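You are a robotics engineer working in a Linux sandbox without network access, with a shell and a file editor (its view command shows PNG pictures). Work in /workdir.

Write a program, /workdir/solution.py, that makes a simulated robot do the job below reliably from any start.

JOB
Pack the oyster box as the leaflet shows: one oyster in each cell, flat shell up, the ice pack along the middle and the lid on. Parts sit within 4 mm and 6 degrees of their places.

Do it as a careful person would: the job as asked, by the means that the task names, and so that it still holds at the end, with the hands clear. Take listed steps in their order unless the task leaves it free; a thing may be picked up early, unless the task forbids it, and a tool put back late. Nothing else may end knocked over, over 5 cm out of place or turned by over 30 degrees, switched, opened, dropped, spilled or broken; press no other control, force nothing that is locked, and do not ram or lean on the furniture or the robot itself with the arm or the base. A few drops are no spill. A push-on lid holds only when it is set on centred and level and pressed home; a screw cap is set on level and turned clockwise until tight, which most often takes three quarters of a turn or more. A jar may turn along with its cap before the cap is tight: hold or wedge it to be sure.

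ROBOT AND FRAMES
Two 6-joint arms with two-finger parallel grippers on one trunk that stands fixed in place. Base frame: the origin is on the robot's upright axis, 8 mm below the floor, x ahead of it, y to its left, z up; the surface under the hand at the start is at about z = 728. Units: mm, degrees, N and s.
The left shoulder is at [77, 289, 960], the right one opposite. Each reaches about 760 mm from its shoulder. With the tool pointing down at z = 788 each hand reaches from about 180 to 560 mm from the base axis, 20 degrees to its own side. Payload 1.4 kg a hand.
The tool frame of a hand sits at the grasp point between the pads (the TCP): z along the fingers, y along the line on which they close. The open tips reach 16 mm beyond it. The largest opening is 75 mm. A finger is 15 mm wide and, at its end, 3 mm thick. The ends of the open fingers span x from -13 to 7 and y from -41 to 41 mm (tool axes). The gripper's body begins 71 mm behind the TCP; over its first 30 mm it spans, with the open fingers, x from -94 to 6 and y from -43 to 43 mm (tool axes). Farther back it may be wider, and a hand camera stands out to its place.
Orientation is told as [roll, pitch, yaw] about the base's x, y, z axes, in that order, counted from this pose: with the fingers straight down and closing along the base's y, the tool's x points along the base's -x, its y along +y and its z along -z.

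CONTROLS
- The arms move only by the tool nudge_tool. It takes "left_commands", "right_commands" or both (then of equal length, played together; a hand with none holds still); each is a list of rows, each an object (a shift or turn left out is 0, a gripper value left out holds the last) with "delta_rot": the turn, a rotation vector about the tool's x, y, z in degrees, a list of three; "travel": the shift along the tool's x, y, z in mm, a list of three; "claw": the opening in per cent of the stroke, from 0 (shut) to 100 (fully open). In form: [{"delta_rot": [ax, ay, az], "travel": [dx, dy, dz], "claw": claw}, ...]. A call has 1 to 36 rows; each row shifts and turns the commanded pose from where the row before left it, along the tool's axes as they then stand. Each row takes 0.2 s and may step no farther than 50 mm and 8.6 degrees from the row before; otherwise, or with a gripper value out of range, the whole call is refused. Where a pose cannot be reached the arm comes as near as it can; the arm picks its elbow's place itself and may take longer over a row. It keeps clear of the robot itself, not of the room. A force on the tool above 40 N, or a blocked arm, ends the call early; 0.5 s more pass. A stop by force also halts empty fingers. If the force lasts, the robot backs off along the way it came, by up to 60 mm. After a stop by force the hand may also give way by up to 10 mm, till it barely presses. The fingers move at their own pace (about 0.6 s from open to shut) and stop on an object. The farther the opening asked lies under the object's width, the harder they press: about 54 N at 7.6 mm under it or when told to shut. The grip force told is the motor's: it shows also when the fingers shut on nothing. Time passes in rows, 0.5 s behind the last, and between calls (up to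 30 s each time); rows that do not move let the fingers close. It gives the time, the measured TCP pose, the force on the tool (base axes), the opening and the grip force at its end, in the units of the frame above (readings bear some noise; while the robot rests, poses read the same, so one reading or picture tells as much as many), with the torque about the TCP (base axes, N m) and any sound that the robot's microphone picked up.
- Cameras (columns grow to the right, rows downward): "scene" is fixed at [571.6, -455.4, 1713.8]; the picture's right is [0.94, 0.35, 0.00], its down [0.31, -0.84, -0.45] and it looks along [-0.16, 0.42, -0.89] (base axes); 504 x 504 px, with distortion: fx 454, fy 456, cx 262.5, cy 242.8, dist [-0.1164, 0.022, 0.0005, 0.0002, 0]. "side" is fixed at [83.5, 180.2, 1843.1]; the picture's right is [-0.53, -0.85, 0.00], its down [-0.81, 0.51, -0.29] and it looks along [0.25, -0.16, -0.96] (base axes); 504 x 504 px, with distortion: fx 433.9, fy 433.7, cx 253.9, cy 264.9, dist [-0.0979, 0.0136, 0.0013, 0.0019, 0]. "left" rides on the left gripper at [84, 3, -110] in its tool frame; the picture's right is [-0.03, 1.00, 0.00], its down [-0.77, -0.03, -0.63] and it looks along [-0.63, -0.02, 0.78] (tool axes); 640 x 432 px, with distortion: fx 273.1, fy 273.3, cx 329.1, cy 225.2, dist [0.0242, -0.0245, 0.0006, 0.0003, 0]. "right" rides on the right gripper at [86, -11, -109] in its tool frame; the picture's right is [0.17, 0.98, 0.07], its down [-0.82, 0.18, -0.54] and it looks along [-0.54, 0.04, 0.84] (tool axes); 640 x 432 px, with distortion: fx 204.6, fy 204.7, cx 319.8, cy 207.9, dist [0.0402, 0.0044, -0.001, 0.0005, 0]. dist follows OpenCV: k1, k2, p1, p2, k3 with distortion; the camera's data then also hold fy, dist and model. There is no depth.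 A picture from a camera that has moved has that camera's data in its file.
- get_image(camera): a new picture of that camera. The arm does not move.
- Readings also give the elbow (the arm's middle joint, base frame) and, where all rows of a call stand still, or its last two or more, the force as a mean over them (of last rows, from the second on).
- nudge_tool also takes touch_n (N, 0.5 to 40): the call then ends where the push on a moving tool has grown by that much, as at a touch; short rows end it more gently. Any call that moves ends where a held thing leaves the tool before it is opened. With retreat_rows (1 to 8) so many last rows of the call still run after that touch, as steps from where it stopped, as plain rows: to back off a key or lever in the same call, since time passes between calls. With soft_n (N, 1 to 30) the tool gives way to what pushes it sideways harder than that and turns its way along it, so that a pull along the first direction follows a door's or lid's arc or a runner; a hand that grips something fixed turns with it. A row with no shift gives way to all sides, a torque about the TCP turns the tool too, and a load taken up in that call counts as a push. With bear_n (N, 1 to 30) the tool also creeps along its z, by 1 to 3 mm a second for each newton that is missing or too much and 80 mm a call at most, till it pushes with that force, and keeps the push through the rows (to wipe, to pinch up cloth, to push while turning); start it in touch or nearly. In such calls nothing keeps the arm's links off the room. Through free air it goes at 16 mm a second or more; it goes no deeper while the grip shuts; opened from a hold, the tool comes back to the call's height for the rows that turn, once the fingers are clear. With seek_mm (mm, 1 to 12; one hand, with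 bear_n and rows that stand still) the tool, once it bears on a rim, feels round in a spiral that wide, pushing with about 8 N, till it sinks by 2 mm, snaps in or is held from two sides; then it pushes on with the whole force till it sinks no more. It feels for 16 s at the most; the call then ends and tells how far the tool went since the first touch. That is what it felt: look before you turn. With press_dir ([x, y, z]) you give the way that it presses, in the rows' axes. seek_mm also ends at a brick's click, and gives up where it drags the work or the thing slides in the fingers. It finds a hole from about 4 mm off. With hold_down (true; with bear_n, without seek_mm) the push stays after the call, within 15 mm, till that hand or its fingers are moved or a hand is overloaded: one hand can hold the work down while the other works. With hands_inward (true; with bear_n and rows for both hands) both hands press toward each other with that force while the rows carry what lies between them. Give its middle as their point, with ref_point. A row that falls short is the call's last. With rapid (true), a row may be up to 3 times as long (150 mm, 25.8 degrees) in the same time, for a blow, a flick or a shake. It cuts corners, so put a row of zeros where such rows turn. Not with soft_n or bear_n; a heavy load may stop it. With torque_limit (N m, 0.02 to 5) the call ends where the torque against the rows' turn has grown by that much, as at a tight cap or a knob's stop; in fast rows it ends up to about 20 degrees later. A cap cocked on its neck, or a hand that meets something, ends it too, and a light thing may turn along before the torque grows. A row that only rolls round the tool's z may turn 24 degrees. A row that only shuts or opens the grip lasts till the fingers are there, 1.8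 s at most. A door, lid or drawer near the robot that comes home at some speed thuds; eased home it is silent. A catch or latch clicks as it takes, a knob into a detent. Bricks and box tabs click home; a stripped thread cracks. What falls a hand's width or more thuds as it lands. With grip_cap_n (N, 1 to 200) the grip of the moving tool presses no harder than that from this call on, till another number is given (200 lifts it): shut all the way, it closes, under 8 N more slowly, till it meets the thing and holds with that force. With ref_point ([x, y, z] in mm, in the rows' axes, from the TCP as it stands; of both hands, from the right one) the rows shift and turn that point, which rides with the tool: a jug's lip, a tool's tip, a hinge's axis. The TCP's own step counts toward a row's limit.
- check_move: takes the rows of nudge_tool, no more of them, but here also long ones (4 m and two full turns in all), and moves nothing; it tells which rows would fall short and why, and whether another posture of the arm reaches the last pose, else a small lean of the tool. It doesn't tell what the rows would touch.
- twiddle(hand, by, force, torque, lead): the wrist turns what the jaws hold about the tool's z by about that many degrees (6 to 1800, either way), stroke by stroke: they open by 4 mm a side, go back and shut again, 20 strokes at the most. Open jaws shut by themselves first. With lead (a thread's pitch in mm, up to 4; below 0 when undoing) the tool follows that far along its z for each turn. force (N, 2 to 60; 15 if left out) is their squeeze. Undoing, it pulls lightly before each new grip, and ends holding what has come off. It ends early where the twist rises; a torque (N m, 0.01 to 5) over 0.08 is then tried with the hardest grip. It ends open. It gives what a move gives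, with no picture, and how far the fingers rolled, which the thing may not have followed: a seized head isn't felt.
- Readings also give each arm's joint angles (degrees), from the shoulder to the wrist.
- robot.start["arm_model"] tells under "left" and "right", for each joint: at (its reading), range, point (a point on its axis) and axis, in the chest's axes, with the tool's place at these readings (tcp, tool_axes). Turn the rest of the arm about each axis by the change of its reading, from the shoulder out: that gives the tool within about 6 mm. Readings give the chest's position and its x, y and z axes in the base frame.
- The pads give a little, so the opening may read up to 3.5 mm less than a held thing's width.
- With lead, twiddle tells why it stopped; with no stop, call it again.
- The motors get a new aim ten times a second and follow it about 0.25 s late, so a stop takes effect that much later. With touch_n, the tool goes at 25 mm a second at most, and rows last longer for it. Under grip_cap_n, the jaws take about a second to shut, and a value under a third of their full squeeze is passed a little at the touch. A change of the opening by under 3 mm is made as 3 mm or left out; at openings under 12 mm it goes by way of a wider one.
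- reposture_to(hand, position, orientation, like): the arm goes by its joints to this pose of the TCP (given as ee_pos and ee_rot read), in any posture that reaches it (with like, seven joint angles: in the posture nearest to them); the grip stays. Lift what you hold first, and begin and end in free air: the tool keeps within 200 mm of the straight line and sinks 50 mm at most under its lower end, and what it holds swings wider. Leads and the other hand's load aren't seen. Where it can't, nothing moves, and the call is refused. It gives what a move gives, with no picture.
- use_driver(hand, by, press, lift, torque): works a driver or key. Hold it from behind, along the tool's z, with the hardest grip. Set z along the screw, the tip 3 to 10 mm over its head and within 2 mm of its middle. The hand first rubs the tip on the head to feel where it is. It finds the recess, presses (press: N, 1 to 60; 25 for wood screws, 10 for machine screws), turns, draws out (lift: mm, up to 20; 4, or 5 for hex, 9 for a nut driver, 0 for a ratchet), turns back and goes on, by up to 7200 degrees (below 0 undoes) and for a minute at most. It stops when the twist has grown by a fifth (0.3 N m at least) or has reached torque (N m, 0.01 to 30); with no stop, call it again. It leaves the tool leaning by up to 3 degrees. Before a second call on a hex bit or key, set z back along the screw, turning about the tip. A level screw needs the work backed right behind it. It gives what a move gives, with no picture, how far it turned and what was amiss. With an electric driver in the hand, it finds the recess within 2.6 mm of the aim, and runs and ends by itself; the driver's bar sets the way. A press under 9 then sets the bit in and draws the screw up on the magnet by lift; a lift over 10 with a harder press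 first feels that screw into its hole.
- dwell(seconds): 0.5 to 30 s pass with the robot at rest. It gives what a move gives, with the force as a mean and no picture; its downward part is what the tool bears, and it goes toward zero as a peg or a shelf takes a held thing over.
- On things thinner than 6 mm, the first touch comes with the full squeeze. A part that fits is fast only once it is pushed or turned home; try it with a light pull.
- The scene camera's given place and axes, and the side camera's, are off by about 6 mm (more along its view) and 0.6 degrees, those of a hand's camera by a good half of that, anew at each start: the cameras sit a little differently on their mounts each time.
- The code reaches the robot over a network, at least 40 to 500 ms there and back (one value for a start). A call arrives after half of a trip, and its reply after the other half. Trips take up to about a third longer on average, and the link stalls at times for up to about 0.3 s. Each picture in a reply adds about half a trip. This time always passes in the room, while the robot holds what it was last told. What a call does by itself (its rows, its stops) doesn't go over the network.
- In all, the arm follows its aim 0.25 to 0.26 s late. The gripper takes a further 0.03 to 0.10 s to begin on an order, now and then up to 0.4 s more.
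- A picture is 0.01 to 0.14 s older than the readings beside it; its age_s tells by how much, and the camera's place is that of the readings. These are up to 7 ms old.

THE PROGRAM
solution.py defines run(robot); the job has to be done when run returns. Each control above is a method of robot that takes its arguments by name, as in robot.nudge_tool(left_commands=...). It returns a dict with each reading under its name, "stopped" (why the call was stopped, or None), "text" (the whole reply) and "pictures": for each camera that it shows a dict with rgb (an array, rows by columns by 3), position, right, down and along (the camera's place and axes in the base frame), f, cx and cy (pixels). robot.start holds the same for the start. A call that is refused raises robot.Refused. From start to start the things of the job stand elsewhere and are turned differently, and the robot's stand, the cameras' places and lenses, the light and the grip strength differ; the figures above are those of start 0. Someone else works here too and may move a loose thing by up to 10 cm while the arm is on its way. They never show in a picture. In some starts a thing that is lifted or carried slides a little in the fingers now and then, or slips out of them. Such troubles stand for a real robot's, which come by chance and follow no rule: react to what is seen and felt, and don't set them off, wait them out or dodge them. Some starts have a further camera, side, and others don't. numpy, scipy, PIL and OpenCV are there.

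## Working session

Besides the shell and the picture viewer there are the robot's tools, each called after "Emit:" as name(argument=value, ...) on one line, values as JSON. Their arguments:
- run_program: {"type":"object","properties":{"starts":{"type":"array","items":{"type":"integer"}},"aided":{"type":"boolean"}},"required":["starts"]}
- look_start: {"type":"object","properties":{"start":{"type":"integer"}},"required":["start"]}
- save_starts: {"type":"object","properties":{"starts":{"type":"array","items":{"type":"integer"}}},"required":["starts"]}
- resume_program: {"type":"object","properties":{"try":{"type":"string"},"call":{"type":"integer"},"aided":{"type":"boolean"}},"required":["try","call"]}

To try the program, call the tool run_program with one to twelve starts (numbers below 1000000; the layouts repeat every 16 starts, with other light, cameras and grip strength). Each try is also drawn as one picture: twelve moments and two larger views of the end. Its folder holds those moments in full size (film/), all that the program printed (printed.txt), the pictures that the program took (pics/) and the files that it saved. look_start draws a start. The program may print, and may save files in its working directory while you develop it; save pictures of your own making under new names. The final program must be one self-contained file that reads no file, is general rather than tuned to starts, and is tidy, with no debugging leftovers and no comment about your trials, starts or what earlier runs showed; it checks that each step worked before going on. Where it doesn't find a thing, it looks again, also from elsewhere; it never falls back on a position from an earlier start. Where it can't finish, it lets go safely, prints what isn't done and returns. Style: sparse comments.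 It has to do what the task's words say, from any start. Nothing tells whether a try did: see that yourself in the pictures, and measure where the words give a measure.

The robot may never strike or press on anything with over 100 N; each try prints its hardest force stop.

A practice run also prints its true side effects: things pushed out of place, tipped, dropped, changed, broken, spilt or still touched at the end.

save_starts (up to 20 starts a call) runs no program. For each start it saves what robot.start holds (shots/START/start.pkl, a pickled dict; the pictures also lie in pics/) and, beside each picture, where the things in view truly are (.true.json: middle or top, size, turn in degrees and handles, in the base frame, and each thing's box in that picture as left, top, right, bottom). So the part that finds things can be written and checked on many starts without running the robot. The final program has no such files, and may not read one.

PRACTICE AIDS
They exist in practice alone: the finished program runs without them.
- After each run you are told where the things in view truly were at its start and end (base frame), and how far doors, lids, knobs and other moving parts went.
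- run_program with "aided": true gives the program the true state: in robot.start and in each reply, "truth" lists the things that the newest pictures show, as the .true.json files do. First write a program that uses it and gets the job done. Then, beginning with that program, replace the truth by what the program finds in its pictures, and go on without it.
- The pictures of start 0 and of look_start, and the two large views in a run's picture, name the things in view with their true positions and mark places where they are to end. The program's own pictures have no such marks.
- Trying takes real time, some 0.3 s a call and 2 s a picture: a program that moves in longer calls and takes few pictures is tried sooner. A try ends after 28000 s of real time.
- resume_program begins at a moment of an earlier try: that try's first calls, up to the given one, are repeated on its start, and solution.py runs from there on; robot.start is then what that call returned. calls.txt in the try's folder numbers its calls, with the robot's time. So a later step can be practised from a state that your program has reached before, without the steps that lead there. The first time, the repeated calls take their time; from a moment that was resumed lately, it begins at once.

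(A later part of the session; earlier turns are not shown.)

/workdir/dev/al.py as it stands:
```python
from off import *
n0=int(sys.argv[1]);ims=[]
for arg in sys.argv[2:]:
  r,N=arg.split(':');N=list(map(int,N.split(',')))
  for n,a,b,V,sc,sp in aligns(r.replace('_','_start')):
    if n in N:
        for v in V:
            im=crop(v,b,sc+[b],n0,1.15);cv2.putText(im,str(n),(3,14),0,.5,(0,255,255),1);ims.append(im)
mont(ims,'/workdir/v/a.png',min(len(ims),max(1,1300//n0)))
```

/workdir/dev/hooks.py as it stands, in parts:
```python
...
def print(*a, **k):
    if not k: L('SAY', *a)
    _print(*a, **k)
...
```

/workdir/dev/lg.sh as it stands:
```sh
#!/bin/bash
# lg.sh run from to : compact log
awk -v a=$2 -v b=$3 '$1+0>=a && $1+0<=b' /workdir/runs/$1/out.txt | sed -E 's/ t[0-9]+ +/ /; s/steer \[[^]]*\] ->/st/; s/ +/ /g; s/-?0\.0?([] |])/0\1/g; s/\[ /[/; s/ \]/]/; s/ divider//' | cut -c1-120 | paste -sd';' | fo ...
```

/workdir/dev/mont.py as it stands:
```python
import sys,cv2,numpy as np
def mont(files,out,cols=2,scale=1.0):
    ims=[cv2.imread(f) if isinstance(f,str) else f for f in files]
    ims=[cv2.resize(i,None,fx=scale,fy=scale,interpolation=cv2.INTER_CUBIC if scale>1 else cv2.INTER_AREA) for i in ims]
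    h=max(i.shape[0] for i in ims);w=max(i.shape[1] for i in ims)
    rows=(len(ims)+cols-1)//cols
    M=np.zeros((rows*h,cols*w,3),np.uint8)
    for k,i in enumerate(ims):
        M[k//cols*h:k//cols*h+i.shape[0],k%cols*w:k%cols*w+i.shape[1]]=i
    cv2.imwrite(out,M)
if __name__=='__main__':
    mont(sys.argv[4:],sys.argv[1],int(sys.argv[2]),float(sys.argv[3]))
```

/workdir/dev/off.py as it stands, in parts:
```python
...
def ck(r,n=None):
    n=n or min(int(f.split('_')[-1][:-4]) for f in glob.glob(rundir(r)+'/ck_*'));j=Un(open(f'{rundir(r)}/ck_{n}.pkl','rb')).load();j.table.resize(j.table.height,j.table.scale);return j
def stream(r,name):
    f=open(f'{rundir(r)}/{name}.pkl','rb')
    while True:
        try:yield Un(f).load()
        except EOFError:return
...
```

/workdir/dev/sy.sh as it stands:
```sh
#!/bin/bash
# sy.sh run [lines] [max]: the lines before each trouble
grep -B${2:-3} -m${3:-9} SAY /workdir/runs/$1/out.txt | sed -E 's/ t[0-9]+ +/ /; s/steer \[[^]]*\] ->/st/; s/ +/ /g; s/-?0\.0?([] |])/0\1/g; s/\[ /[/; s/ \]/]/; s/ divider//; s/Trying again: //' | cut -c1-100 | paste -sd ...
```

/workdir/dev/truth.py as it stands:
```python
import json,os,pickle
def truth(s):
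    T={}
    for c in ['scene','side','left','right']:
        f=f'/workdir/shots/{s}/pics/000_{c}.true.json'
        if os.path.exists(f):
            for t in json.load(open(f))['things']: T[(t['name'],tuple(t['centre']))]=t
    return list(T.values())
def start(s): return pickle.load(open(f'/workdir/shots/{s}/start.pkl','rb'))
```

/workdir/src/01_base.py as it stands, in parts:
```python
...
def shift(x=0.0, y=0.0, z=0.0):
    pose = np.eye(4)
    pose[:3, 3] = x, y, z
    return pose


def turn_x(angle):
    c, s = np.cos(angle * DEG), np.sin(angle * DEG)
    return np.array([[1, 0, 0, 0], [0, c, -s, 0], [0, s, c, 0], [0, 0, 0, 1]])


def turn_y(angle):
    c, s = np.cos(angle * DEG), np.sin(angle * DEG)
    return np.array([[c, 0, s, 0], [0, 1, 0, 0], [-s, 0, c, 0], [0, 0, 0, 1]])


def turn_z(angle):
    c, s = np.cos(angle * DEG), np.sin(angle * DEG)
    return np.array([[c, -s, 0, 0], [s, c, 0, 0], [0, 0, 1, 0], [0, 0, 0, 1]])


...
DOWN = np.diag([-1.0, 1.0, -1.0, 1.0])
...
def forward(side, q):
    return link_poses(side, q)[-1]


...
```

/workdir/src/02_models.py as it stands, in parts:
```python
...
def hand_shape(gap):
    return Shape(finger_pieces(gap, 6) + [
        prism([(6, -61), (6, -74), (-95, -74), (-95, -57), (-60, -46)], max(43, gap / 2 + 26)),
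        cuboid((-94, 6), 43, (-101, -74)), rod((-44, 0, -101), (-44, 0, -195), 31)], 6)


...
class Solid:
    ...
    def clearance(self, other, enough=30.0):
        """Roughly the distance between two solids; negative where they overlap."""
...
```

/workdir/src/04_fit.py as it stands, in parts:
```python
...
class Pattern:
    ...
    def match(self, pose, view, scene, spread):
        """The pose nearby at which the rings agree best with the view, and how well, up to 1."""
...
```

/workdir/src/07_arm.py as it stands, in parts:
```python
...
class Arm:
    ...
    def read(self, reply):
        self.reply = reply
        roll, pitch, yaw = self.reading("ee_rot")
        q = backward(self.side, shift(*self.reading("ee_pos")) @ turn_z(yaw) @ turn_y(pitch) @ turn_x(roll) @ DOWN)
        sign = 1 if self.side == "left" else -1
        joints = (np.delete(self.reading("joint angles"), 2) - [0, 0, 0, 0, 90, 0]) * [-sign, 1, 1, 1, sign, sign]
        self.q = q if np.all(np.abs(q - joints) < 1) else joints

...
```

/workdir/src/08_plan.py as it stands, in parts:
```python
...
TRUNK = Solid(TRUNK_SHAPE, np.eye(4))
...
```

```bash
cd /workdir/dev; export OMP_NUM_THREADS=1 OPENBLAS_NUM_THREADS=1; ./lg.sh 021_start44 118 124;./lg.sh 021_start44 158 200; grep -h "short by" ../runs/02*/texts.txt | grep -o "left_ee_pos[^|]*|[^|]*|\|left_joint angles[^|]*\|row [0-9]*: [^)]*)" | paste - - - | head -14
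```

```text
122 align#15 short 0.97 145 [-7.7 -0.9 2.2 0 0 0.2];123 st [-1.4 -0.8 -1.6|-0.3 0.5 -0.3];124 align#16 short 0.96 299 [0.7 -0.1 2. 0 0 0]
165 align#26 box 0.94 853 [0.5 0.5 -0.6 0.1 -0.1 0.2];165 align#27 short 0.95 207 [-0.1 0.2 0.2 0.2 -0.2 0.1];165 align#28 short 0.95 207 [0 0 0 0 0 0];166 st [-1.8 -0.5 -1.0|-0.2 0.4 -0.2];167 st [1.9 0.1 -0.2|0.1 -0.5 -0.1];168 st [-1.2 0.1 -1.3|0.1 0.2 -0.1];169 st [3.6 0.8 0.1|-0.3 -0.5 0.2];170 st [2.5 -0.4 0.2|0 -0.8 -0.2];170 height 45.3;172 align#29 box 0.93 916 [-0.3 1.4 -1. -0.1 0 0.2];172 align#30 short 0.93 207 [-0.2 -0.1 -1.3 -0.1 -0.2 0.1];172 align#31 short 0.93 207 [0 -0.1 -0.1 0 0 0];173 st [-0.3 0.3 -1.5|0.4 -0.3 -0.1];174 wiggled [-1.2 -0.8 -0.4|-0.3 0.1 -0.2];176 align#32 box 0.92 897 [-1. 0.9 -1.1 -0.1 0.1 -0.3];176 align#33 short 0.93 168 [0 0 0.3 -0.3 0 -0.1];176 align#34 short 0.94 169 [0 0 0.1 -0.1 0 -0.1];177 wiggled [-2.0 0.2 1.9|-0.3 0.3 0.1];177 height -0.1;178 TEXT left hand out of reach, approached as far as the arm can: row 4 (row 4: the arm would meet the robot's body; sh;179 SAY Trying again: the left arm was stopped: it fell short.;179 ck;179 RECOVER short;180 st [-0.9 -0.1 -1.8|0 0.1 0];184 SEARCH box [342. 255. 729.] 0.87 1015;184 LOCATED box [342. 255. 729.];184 ck;184 PUT short;192 align#35 box 0.96 892 [-0.3 0.8 -0.7 -0.1 0.3 -0.1];192 align#36 short 0.90 215 [0.2 -0.1 1.1 0.3 0.3 0.1];192 align#37 short 0.90 215 [0 0 0 0 0 0];193 st [-2.6 0 -1.1|-0.1 0.7 -0.2];194 st [0.1 -0.1 -0.4|-0.1 0.1 0.2];195 st [-0.3 -0.1 -1.5|0 0.1 0];196 st [3.3 0.9 0.7|-0.2 -0.6 0.2];197 st [2.4 0.3 0.6|0.1 -0.5 -0.1];197 height 45.7;199 align#38 box 0.95 983 [0.9 1.6 -0.9 -0.1 0 0.5];199 align#39 short 0.95 212 [-0.8 -0.2 -1.4 -0.1 -0.1 0.2];199 align#40 short 0.95 212 [0 -0.1 -0.1 0 -0.1 0.1];200 st [-0.3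 -1.6 -1.2|-0.1 0.1 -0.3]
left_ee_pos: [310.7, 292.5, 767.0] | left_ee_rot: [-1.1, -17.8, 1.4] |	left_joint angles: [1.1, 12.5, 0.0, 147.0, 2.7, 89.7, 2.4] 	row 4: the arm would meet the robot's body; short by 7.0 mm and 1.0 degrees)
left_ee_pos: [308.3, 292.7, 770.5] | left_ee_rot: [-0.9, -18.0, 1.4] |	left_joint angles: [1.1, 11.1, 0.0, 147.5, 3.4, 89.8, 2.4] 	row 3: the arm would meet the robot's body; short by 3.0 mm and 1.0 degrees)
left_ee_pos: [305.0, 294.6, 770.8] | left_ee_rot: [-0.9, -18.1, 2.1] |	left_joint angles: [0.7, 10.4, 0.0, 148.4, 3.0, 90.0, 2.7] 	row 2: the arm would meet the robot's body; short by 3.0 mm and 1.0 degrees)
left_ee_pos: [299.6, 296.1, 777.6] | left_ee_rot: [-1.0, -18.1, 2.7] |	left_joint angles: [0.4, 7.7, 0.0, 149.3, 4.9, 90.0, 2.9] 	row 11: the arm would meet the robot's body; short by 3.0 mm and 2.0 degrees)
left_ee_pos: [297.8, 296.1, 779.4] | left_ee_rot: [-0.8, -18.0, 2.9] |	left_joint angles: [0.6, 7.0, 0.0, 149.5, 5.5, 90.3, 3.3] 	row 11: the arm would meet the robot's body; short by 3.0 mm and 2.0 degrees)
left_ee_pos: [295.5, 296.2, 778.6] | left_ee_rot: [-0.9, -17.4, 3.5] |	left_joint angles: [0.4, 7.1, 0.0, 149.4, 6.0, 90.3, 3.7] 	row 13: the arm would meet the robot's body; short by 5.0 mm and 1.0 degrees)
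left_ee_pos: [290.5, 294.5, 783.1] | left_ee_rot: [-1.2, -17.9, 4.1] |	left_joint angles: [0.7, 4.8, 0.0, 150.6, 6.7, 90.3, 4.6] 	row 8: the arm would meet the robot's body; short by 5.0 mm and 1.0 degrees)
left_ee_pos: [286.7, 296.2, 786.5] | left_ee_rot: [-1.0, -18.3, 4.7] |	left_joint angles: [0.5, 2.9, 0.0, 151.6, 7.2, 90.6, 5.0] 	row 8: the arm would meet the robot's body; short by 5.0 mm and 1.0 degrees)
left_ee_pos: [282.1, 294.8, 788.9] | left_ee_rot: [-1.0, -17.9, 5.0] |	left_joint angles: [0.9, 1.6, 0.0, 152.1, 8.4, 90.8, 5.6] 	row 5: the arm would meet the robot's body; short by 6.0 mm and 0.0 degrees)
left_ee_pos: [277.9, 295.7, 791.4] | left_ee_rot: [-1.0, -19.2, 5.4] |	left_joint angles: [0.8, -1.0, 0.0, 154.0, 7.7, 91.0, 5.8] 	row 5: the arm would meet the robot's body; short by 6.0 mm and 0.0 degrees)
left_ee_pos: [271.6, 294.4, 793.5] | left_ee_rot: [-0.7, -20.1, 6.1] |	left_joint angles: [1.5, -3.6, 0.0, 155.9, 7.7, 91.9, 7.2] 	row 31: the arm would meet the robot's body; short by 4.0 mm and 1.0 degrees)
left_ee_pos: [264.3, 294.7, 794.4] | left_ee_rot: [-0.9, -20.4, 7.4] |	left_joint angles: [1.5, -5.8, 0.0, 157.7, 7.8, 92.2, 8.3] 	row 31: the arm would meet the robot's body; short by 4.0 mm and 1.0 degrees)
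```

```bash
cd /workdir/dev; export OMP_NUM_THREADS=1 OPENBLAS_NUM_THREADS=1; cat > zf.py <<'E'
import re,glob,sys,numpy as np
R={}
for f in sum([sorted(glob.glob(f'/workdir/runs/{r}*/out.txt')) for r in sys.argv[1:]],[]):
    for blk in open(f).read().split(' GRIP ')[1:]:
        kind=re.match(r'\w+ (.*?) \[',blk)[1]
        if ' PUT ' not in blk:continue
        a,b=blk.split(' PUT ',1)
        g=lambda s:[np.array(m.split(),float) for m in re.findall(r'align#\d+ '+kind+r' \S+ \S+ \[(.*?)\]',s)]
        A,B=g(a),g(b)
        if len(A)==2 and len(B)>2:R.setdefault(kind.split()[-1],[]).append((A[0][0],A[0][2],A[1][0],A[1][2],B[0][0],B[0][2],B[2][0],B[2][2]))
np.set_printoptions(precision=1,suppress=True)
for k,v in R.items():
    v=np.array(v);print(k,len(v),'mean',v.mean(0),'sd',v.std(0),'corr %.2f'%np.corrcoef(v[:,1]+v[:,3],v[:,5]+v[:,7])[0,1])
E
python3 zf.py 020; python3 zf.py 021; python3 - <<'E'
from off import *
j=ck('021_start44');a=j.arms[0]
for p,r in (([310.7,292.5,767],[-1.1,-17.8,1.4]),([305,294.6,770.8],[-.9,-18.1,2.1]),([297.8,296.1,779.4],[-.8,-18,2.9]),([282.1,294.8,788.9],[-1,-17.9,5]),([264.3,294.7,794.4],[-.9,-20.4,7.4])):
    P=shift(*p)@turn_z(r[2])@turn_y(r[1])@turn_x(r[0])@DOWN
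    print([Solid(s,P).clearance(TRUNK,99).round(1) for s in(a.camera_shape,hand_shape(3))],(P@a.mount)[:3,3],a.mount[:3,3])
E
```

```text
divider 18 mean [-0.1  0.9 -0.6  0.5  0.2 -1.1  0.  -0.3] sd [1.7 1.1 2.1 2.3 1.2 2.2 0.6 0.6] corr -0.67
oyster 49 mean [ 0.5  0.1  0.1  0.1  0.3  0.1 -0.  -0.2] sd [1.6 0.7 0.5 0.4 0.6 0.4 0.5 0.2] corr -0.16
pack 5 mean [ 0.2 -0.7 -0.4 -0.2  1.1  1.4  0.2 -0.2] sd [1.4 0.5 0.8 0.4 1.8 1.2 0.6 0.3] corr -0.68
lid 4 mean [ 0.8 -0.9  0.1  0.1 -0.4 -0.1 -0.5  0. ] sd [0.5 0.5 0.2 0.  1.5 0.3 0.2 0.1] corr 0.24
divider 14 mean [-1.2  0.8 -0.7  0.8  0.4 -1.7  0.3 -0.4] sd [2.3 1.1 2.8 2.6 2.2 2.2 1.  1. ] corr -0.86
oyster 29 mean [-0.1  0.2  0.4  0.2 -0.1  0.3 -0.1 -0.1] sd [1.5 0.7 1.1 0.3 0.8 0.5 0.3 0.2] corr -0.12
pack 5 mean [-0.5 -0.5 -0.1  0.1 -0.4  0.4  0.2  0.3] sd [1.  0.7 0.5 0.3 0.8 0.5 0.2 0.5] corr -0.25
lid 4 mean [ 1.1 -0.3 -0.  -0.1 -2.5 -0.  -0.3  0.1] sd [0.4 0.4 0.3 0.1 1.4 0.2 1.1 0. ] corr -0.60Traceback (most recent call last):
  File "<stdin>", line 5, in <module>
AttributeError: 'int' object has no attribute 'round'
```

```bash
cd /workdir/dev; export OMP_NUM_THREADS=1 OPENBLAS_NUM_THREADS=1; python3 - <<'E'
from off import *
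j=ck('021_start44');a=j.arms[0]
for p,r in (([310.7,292.5,767],[-1.1,-17.8,1.4]),([305,294.6,770.8],[-.9,-18.1,2.1]),([297.8,296.1,779.4],[-.8,-18,2.9]),([282.1,294.8,788.9],[-1,-17.9,5]),([264.3,294.7,794.4],[-.9,-20.4,7.4])):
    P=shift(*p)@turn_z(r[2])@turn_y(r[1])@turn_x(r[0])@DOWN
    print([round(Solid(s,P).clearance(TRUNK,99),1) for s in(a.camera_shape,hand_shape(3))],(P@a.mount)[:3,3],a.mount[:3,3])
# nearest approach of the camera without complaint
for d in sorted(glob.glob('/workdir/runs/02*')):
    r=os.path.basename(d);j=ck(r);m=[]
    for n,side,fr,path,_,ang,fric,load in stream(r,'follow'):
        a=j.arms[side=='right'];P=forward(side,ang);m.append((round(Solid(a.camera_shape,P).clearance(TRUNK,99),1),(P@a.mount)[:3,3].round().tolist()))
    print(r,sorted(m)[0])
E
./sy.sh 021_start51 4; ./sy.sh 020_start47 4;./sy.sh 021_start52 8; ./sy.sh 021_start48 12; ./sy.sh 021_start49 2
```

```text
[np.float64(1.6), 99] [197.22 299.94 839.14] [  85.79    8.22 -103.49]
[np.float64(-3.8), np.float64(96.9)] [191.07 300.27 842.38] [  85.79    8.22 -103.49]
[np.float64(-8.6), np.float64(91.7)] [183.93 300.01 851.19] [  85.79    8.22 -103.49]
[np.float64(-17.6), np.float64(76.5)] [168.27 294.9  860.86] [  85.79    8.22 -103.49]
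[np.float64(-18.1), np.float64(55.3)] [147.57 289.47 861.36] [  85.79    8.22 -103.49]
020_start38 (np.float64(16.2), [198.0, -294.0, 886.0])
020_start42 (np.float64(16.2), [209.0, -145.0, 850.0])
020_start43 (np.float64(51.4), [256.0, -332.0, 877.0])
020_start44 (np.float64(12.2), [200.0, 323.0, 866.0])
020_start46 (np.float64(4.5), [198.0, -103.0, 852.0])
020_start47 (np.float64(5.7), [205.0, -38.0, 826.0])
021_start44 (np.float64(-17.6), [163.0, 295.0, 862.0])
021_start48 (np.float64(17.0), [185.0, -239.0, 893.0])
021_start49 (np.float64(4.4), [190.0, -174.0, 861.0])
021_start51 (np.float64(5.8), [206.0, 226.0, 850.0])
021_start52 (np.float64(53.1), [243.0, 37.0, 925.0])
481 st [0 -0.9 -0.3|-0.2 0.1 0.2];482 gap 0 -> 15.1 F 56;483 st [0.6 -1.4 -1.8|-0.2 -0.2 0.1];483 PUT lid;483 SAY there is no free way for the left arm.
467 st [1.1 0.2 -1.0|0.1 -0.3 -0.1];468 gap 0 -> 14.7 F 58;469 st [-0.5 -0.9 -0.9|0.2 0 -0.1];469 PUT lid;469 SAY there is no free way for the left arm.
308 MISFIT 0.48 oyster [0.5 -1.9 -0.1 0.1 0.1 0.4];308 GRIP right oyster [526. -121. 725.] x-8 p-30 r0 to [474. 73. 720];312 align#90 oyster 1.85 100 [-0.2 0.1 0.4 0 0 0.7];313 st [-0.7 1.7 -2.4|-0.1 0.4 0.1];314 align#91 oyster 1.85 100 [0.1 0 0.1 0 0 0.1];315 st [-0.1 1.4 0.8|0 -0.2 -0.2];316 gap 0 -> 49.9 F 51;317 TEXT stopped in row 8 (right hand): the held thing left the tool; the commanded pose is now the ;318 SAY the right arm was stopped: stopped in row 8 (right hand): the held thing left the tool; the 
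503 GRIP right ice pack [729. -130 715.] x73 p-40 r8 to [ 657. -250 715.];506 align#177 ice pack 0.88 52 [-1.5 1.2 0.2 0 0 -0.4];507 st [0.7 0.9 -0.3|-0.6 -0.2 0.2];508 align#178 ice pack 0.89 98 [-0.5 0 0.1 0 0 0];509 st [-0.4 0 3.9|-0.3 0.1 0];510 st [1.3 -0.3 2.2|0 -0.6 0];511 st [2.4 -0.4 2.8|-0.1 -0.7 -0.1];512 st [2.8 1.9 5.5|0.6 -0.6 0.2];513 SAY the right hand came down on something.
152 st [0.8 -1.1 0.4|0.7 -0.2 0];153 gap 0 -> 3.2 F 54;154 st [1.2 0.7 2.9|-0.7 -0.3 0.3];154 PUT short;159 align#31 box 0.77 1057 [1.9 2.9 -0.2 0.2 0.4 0.1];159 align#32 short 0.89 139 [1.4 -0.7 -1.7 -1.2 1.2 -0.1];159 align#33 short 0.95 146 [9. -0.1 -2.2 0.1 -1.7 0];160 st [-0.2 -0.9 2.0|-0.2 -0.2 0];161 st [0.1 -1.0 7.0|-0.1 -0.2 -0.1];162 st [1.0 6.9 8.4|0.8 -0.2 0.4];163 st [1.2 5.7 15.4|0.7 -0.7 -0.3];163 height 64.1;163 SAY the short caught on something.
276 gap 0 -> 53.3 F 53;277 TEXT stopped in row 8 (right hand): the held thing left the tool; the commanded pose is now the ;278 SAY the right arm was stopped: stopped in row 8 (right hand): the held thing left the tool; the 
426 gap 0 -> 53.3 F 54;427 TEXT stopped in row 8 (left hand): the held thing left the tool; the commanded pose is now the m;428 SAY the left arm was stopped: stopped in row 8 (left hand): the held thing left the tool; the co
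```

```bash
cd /workdir/dev; export OMP_NUM_THREADS=1 OPENBLAS_NUM_THREADS=1; ./lg.sh 021_start48 146 152;./lg.sh 021_start48 164 180; python3 al.py 320 021_48:29,30,32,33,31
```

```text
146 gap 75.0 -> 75.0 F 0;146 ck;146 MISFIT 0.00 short [0 0 0 0 0 0];146 GRIP left short [625. 335. 736.] x22 p10 r8 to [353. 101. 734.];149 align#29 short 0.97 186 [-2.9 0.6 3.1 0 0 -0.3];150 st [0.7 -0.5 3.1|0.8 -0.4 -0.2];151 align#30 short 0.98 374 [-0.4 -0.1 0.2 0 0 0];152 st [0.8 -1.1 0.4|0.7 -0.2 0]
164 st [0.1 1.2 -1.0|-0.1 -0.2 0.1];168 SEARCH box [391. 91. 728.] 0.94 832;168 LOCATED box [391. 91. 728.];168 ck;168 PUT short;174 align#34 box 0.86 930 [-1.8 -1.1 -0.1 0.1 0.6 0.2];174 align#35 short 0.96 187 [2.6 0 -3.1 0.1 -2.6 0.1];174 align#36 short 0.97 187 [0.3 0 -0.3 0 -0.3 0];175 st [-0.8 1.1 -2.9|-0.2 0.2 -0.2];176 st [0.5 -0.8 1.0|-0.2 0.1 -0.1];177 st [0.8 0.4 -1.7|-0.2 0.2 0.1];178 st [1.0 4.7 -1.0|0.8 0.1 0.5];179 st [0.2 3.5 -0.1|1.1 0 0.1];179 height 48.7
```

View /workdir/v/a.png

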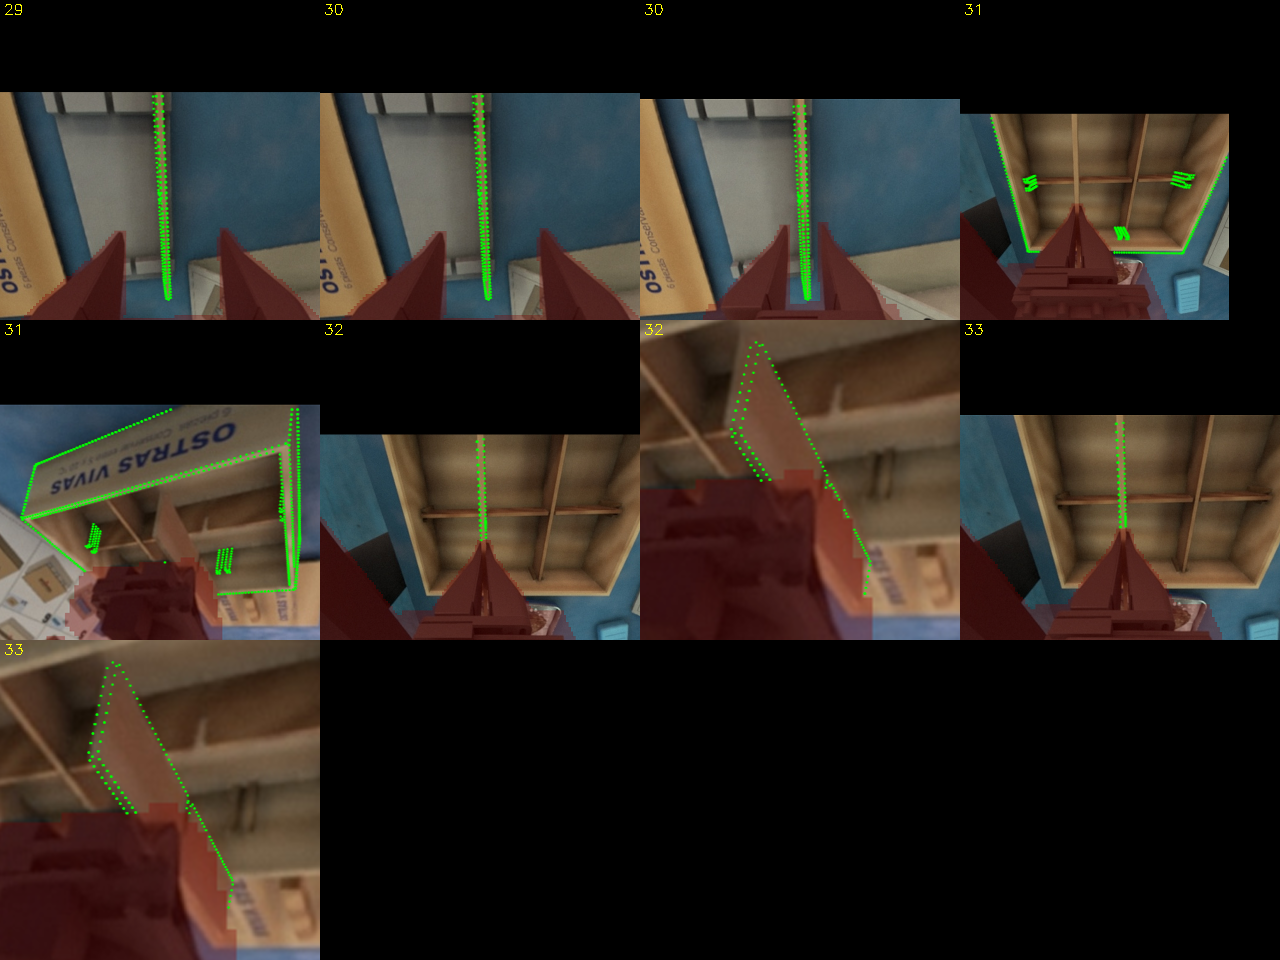

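```bash
cd /workdir/dev; export OMP_NUM_THREADS=1 OPENBLAS_NUM_THREADS=1; cat > sl.py <<'E'
import re,glob,sys,numpy as np
n=0
for f in sum([sorted(glob.glob(f'/workdir/runs/{r}*/out.txt')) for r in sys.argv[1:]],[]):
    A=[(int(m[0]),int(m[1]),m[2],float(m[3]),float(m[4]),np.array(m[5].split(),float)) for m in re.findall(r'(?m)^(\d+) t\d+ +align#(\d+) (.*?) (\d\.\d\d) (\S+) \[(.*?)\]',open(f).read())]
    for k,(a,b) in enumerate(zip(A,A[1:])):
        if a[0]==b[0] and a[2]==b[2]:
            n+=1
            if max(np.abs(b[5][:3]).max()/2.5,abs(b[5][4])/(3 if a[2]=='oyster' else 1.5))>1 and (a[2]!='oyster' or b[3]-a[3]>.02):
                nx=[c for c in A[k+2:k+6] if c[2]==a[2]]
                print(f.split('/')[3][1:],a[1],a[2][:5],a[3],b[3],b[5][[0,2,4]],'next',nx and (nx[0][3],nx[0][5][[0,2,4]].tolist()))
print(n)
E
python3 sl.py 018 02
```

```text
18_start38 63 oyste 1.69 1.73 [ 3.7 -2.7 -2.8] next (1.66, [0.5, -0.3, -0.6])
18_start38 66 oyste 1.66 1.68 [ 3.5 -2.7 -2.4] next (1.68, [-1.7, -0.3, -0.2])
18_start38 92 oyste 1.65 1.69 [ 3.9 -2.9 -3.3] next (1.66, [0.5, -0.3, -0.8])
18_start38 95 oyste 1.66 1.68 [ 2.8 -2.2 -2. ] next (1.63, [-2.4, 0.0, -0.5])
18_start38 115 oyste 1.61 1.68 [ 5.1 -3.4 -4.6] next (1.62, [0.7, -0.2, -1.3])
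18_start38 118 oyste 1.62 1.67 [ 4.2 -3.3 -3.1] next (1.63, [0.4, -0.0, -0.4])
18_start38 136 oyste 1.66 1.72 [ 3.4 -2.4 -3.7] next (1.65, [0.3, 0.2, -1.4])
18_start38 139 oyste 1.65 1.68 [ 2.8 -2.3 -2.7] next (1.62, [-1.1, 0.0, -0.5])
18_start38 175 oyste 1.66 1.73 [ 4.6 -3.3 -5. ] next (1.74, [-0.0, 0.1, -0.3])
18_start39 34 short 0.82 0.86 [-3.5  2.8 -0.6] next (0.97, [-0.7, -0.1, -0.2])
18_start39 43 short 0.75 0.93 [ 0.1 -4.7  0.2] next (0.98, [0.5, 0.0, -0.0])
18_start39 48 short 0.78 0.9 [ 5.3  0.1 -2.5] next (0.95, [-0.4, -1.5, 0.4])
18_start39 104 oyste 1.72 1.76 [-2.9 -2.6  1.7] next (1.73, [-0.5, -0.6, 0.1])
18_start42 159 oyste 1.71 1.78 [ 3.9 -2.9 -4.6] next (1.72, [0.5, -0.0, -1.2])
18_start42 162 oyste 1.72 1.76 [ 3.5 -2.7 -4. ] next (1.69, [0.1, 0.2, -0.4])
18_start43 92 oyste 1.65 1.67 [-2.7 -1.1 -0.1] next (1.56, [-1.1, -0.4, -1.2])
20_start38 4 long  0.93 0.95 [4.5 0.  0. ] next (0.96, [0.8, -0.4, -0.2])
20_start38 7 long  0.96 0.95 [3.2 0.1 0.1] next (0.92, [2.1, 0.1, 0.4])
20_start38 18 short 0.78 0.85 [13.2  0.  -0. ] next (0.86, [-1.5, -1.4, 0.2])
20_start38 21 short 0.86 0.89 [-2.6 -0.1 -0.1] next (0.88, [-2.1, 0.2, -0.2])
20_start38 41 short 0.98 0.95 [ 3.6 -0.1  0. ] next []
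20_start42 38 short 0.84 0.91 [ 3.2 -0.7  0.5] next (0.86, [0.0, -0.5, 0.1])
20_start42 41 short 0.86 0.92 [ 3.5 -0.3  0.2] next (0.87, [0.3, -0.2, -0.0])
20_start42 149 oyste 1.63 1.65 [ 3.9 -2.6 -3.3] next (1.65, [0.7, -0.4, -0.6])
20_start46 142 oyste 1.47 1.51 [-1.4  0.7  3.6] next (1.78, [-2.9, -0.1, 0.0])
21_start44 42 short 0.9 0.88 [-5.7 -0.2 -0.2] next (0.97, [0.4, 0.7, 0.0])
21_start44 81 short 0.86 0.92 [1.7 3.4 0.2] next (0.95, [-1.3, -2.2, 0.3])
21_start48 10 long  0.94 0.94 [-3.5  0.3  0.2] next (0.89, [0.3, -1.2, 1.4])
21_start48 13 long  0.89 0.86 [ 3.8  7.8 -0.5] next []
21_start48 27 short 0.97 0.95 [ 3.2 -0.1  0. ] next (0.97, [-2.9, 3.1, 0.0])
21_start48 32 short 0.89 0.95 [ 9.  -2.2 -1.7] next (0.96, [2.6, -3.1, -2.6])
21_start51 7 long  0.94 0.91 [ 6.2 -0.1 -0.1] next (0.96, [0.1, 0.1, 0.1])
21_start51 10 long  0.96 0.91 [ 7.6 -0.1 -0.1] next (0.81, [-0.3, -0.6, -0.1])
21_start52 18 short 0.71 0.91 [  9.1 -10.3   0.1] next (0.95, [2.4, -1.0, -0.1])
21_start52 111 oyste 0.91 1.68 [-3.8 -2.8  9.2] next (1.76, [-0.1, -0.1, -0.1])
739
```

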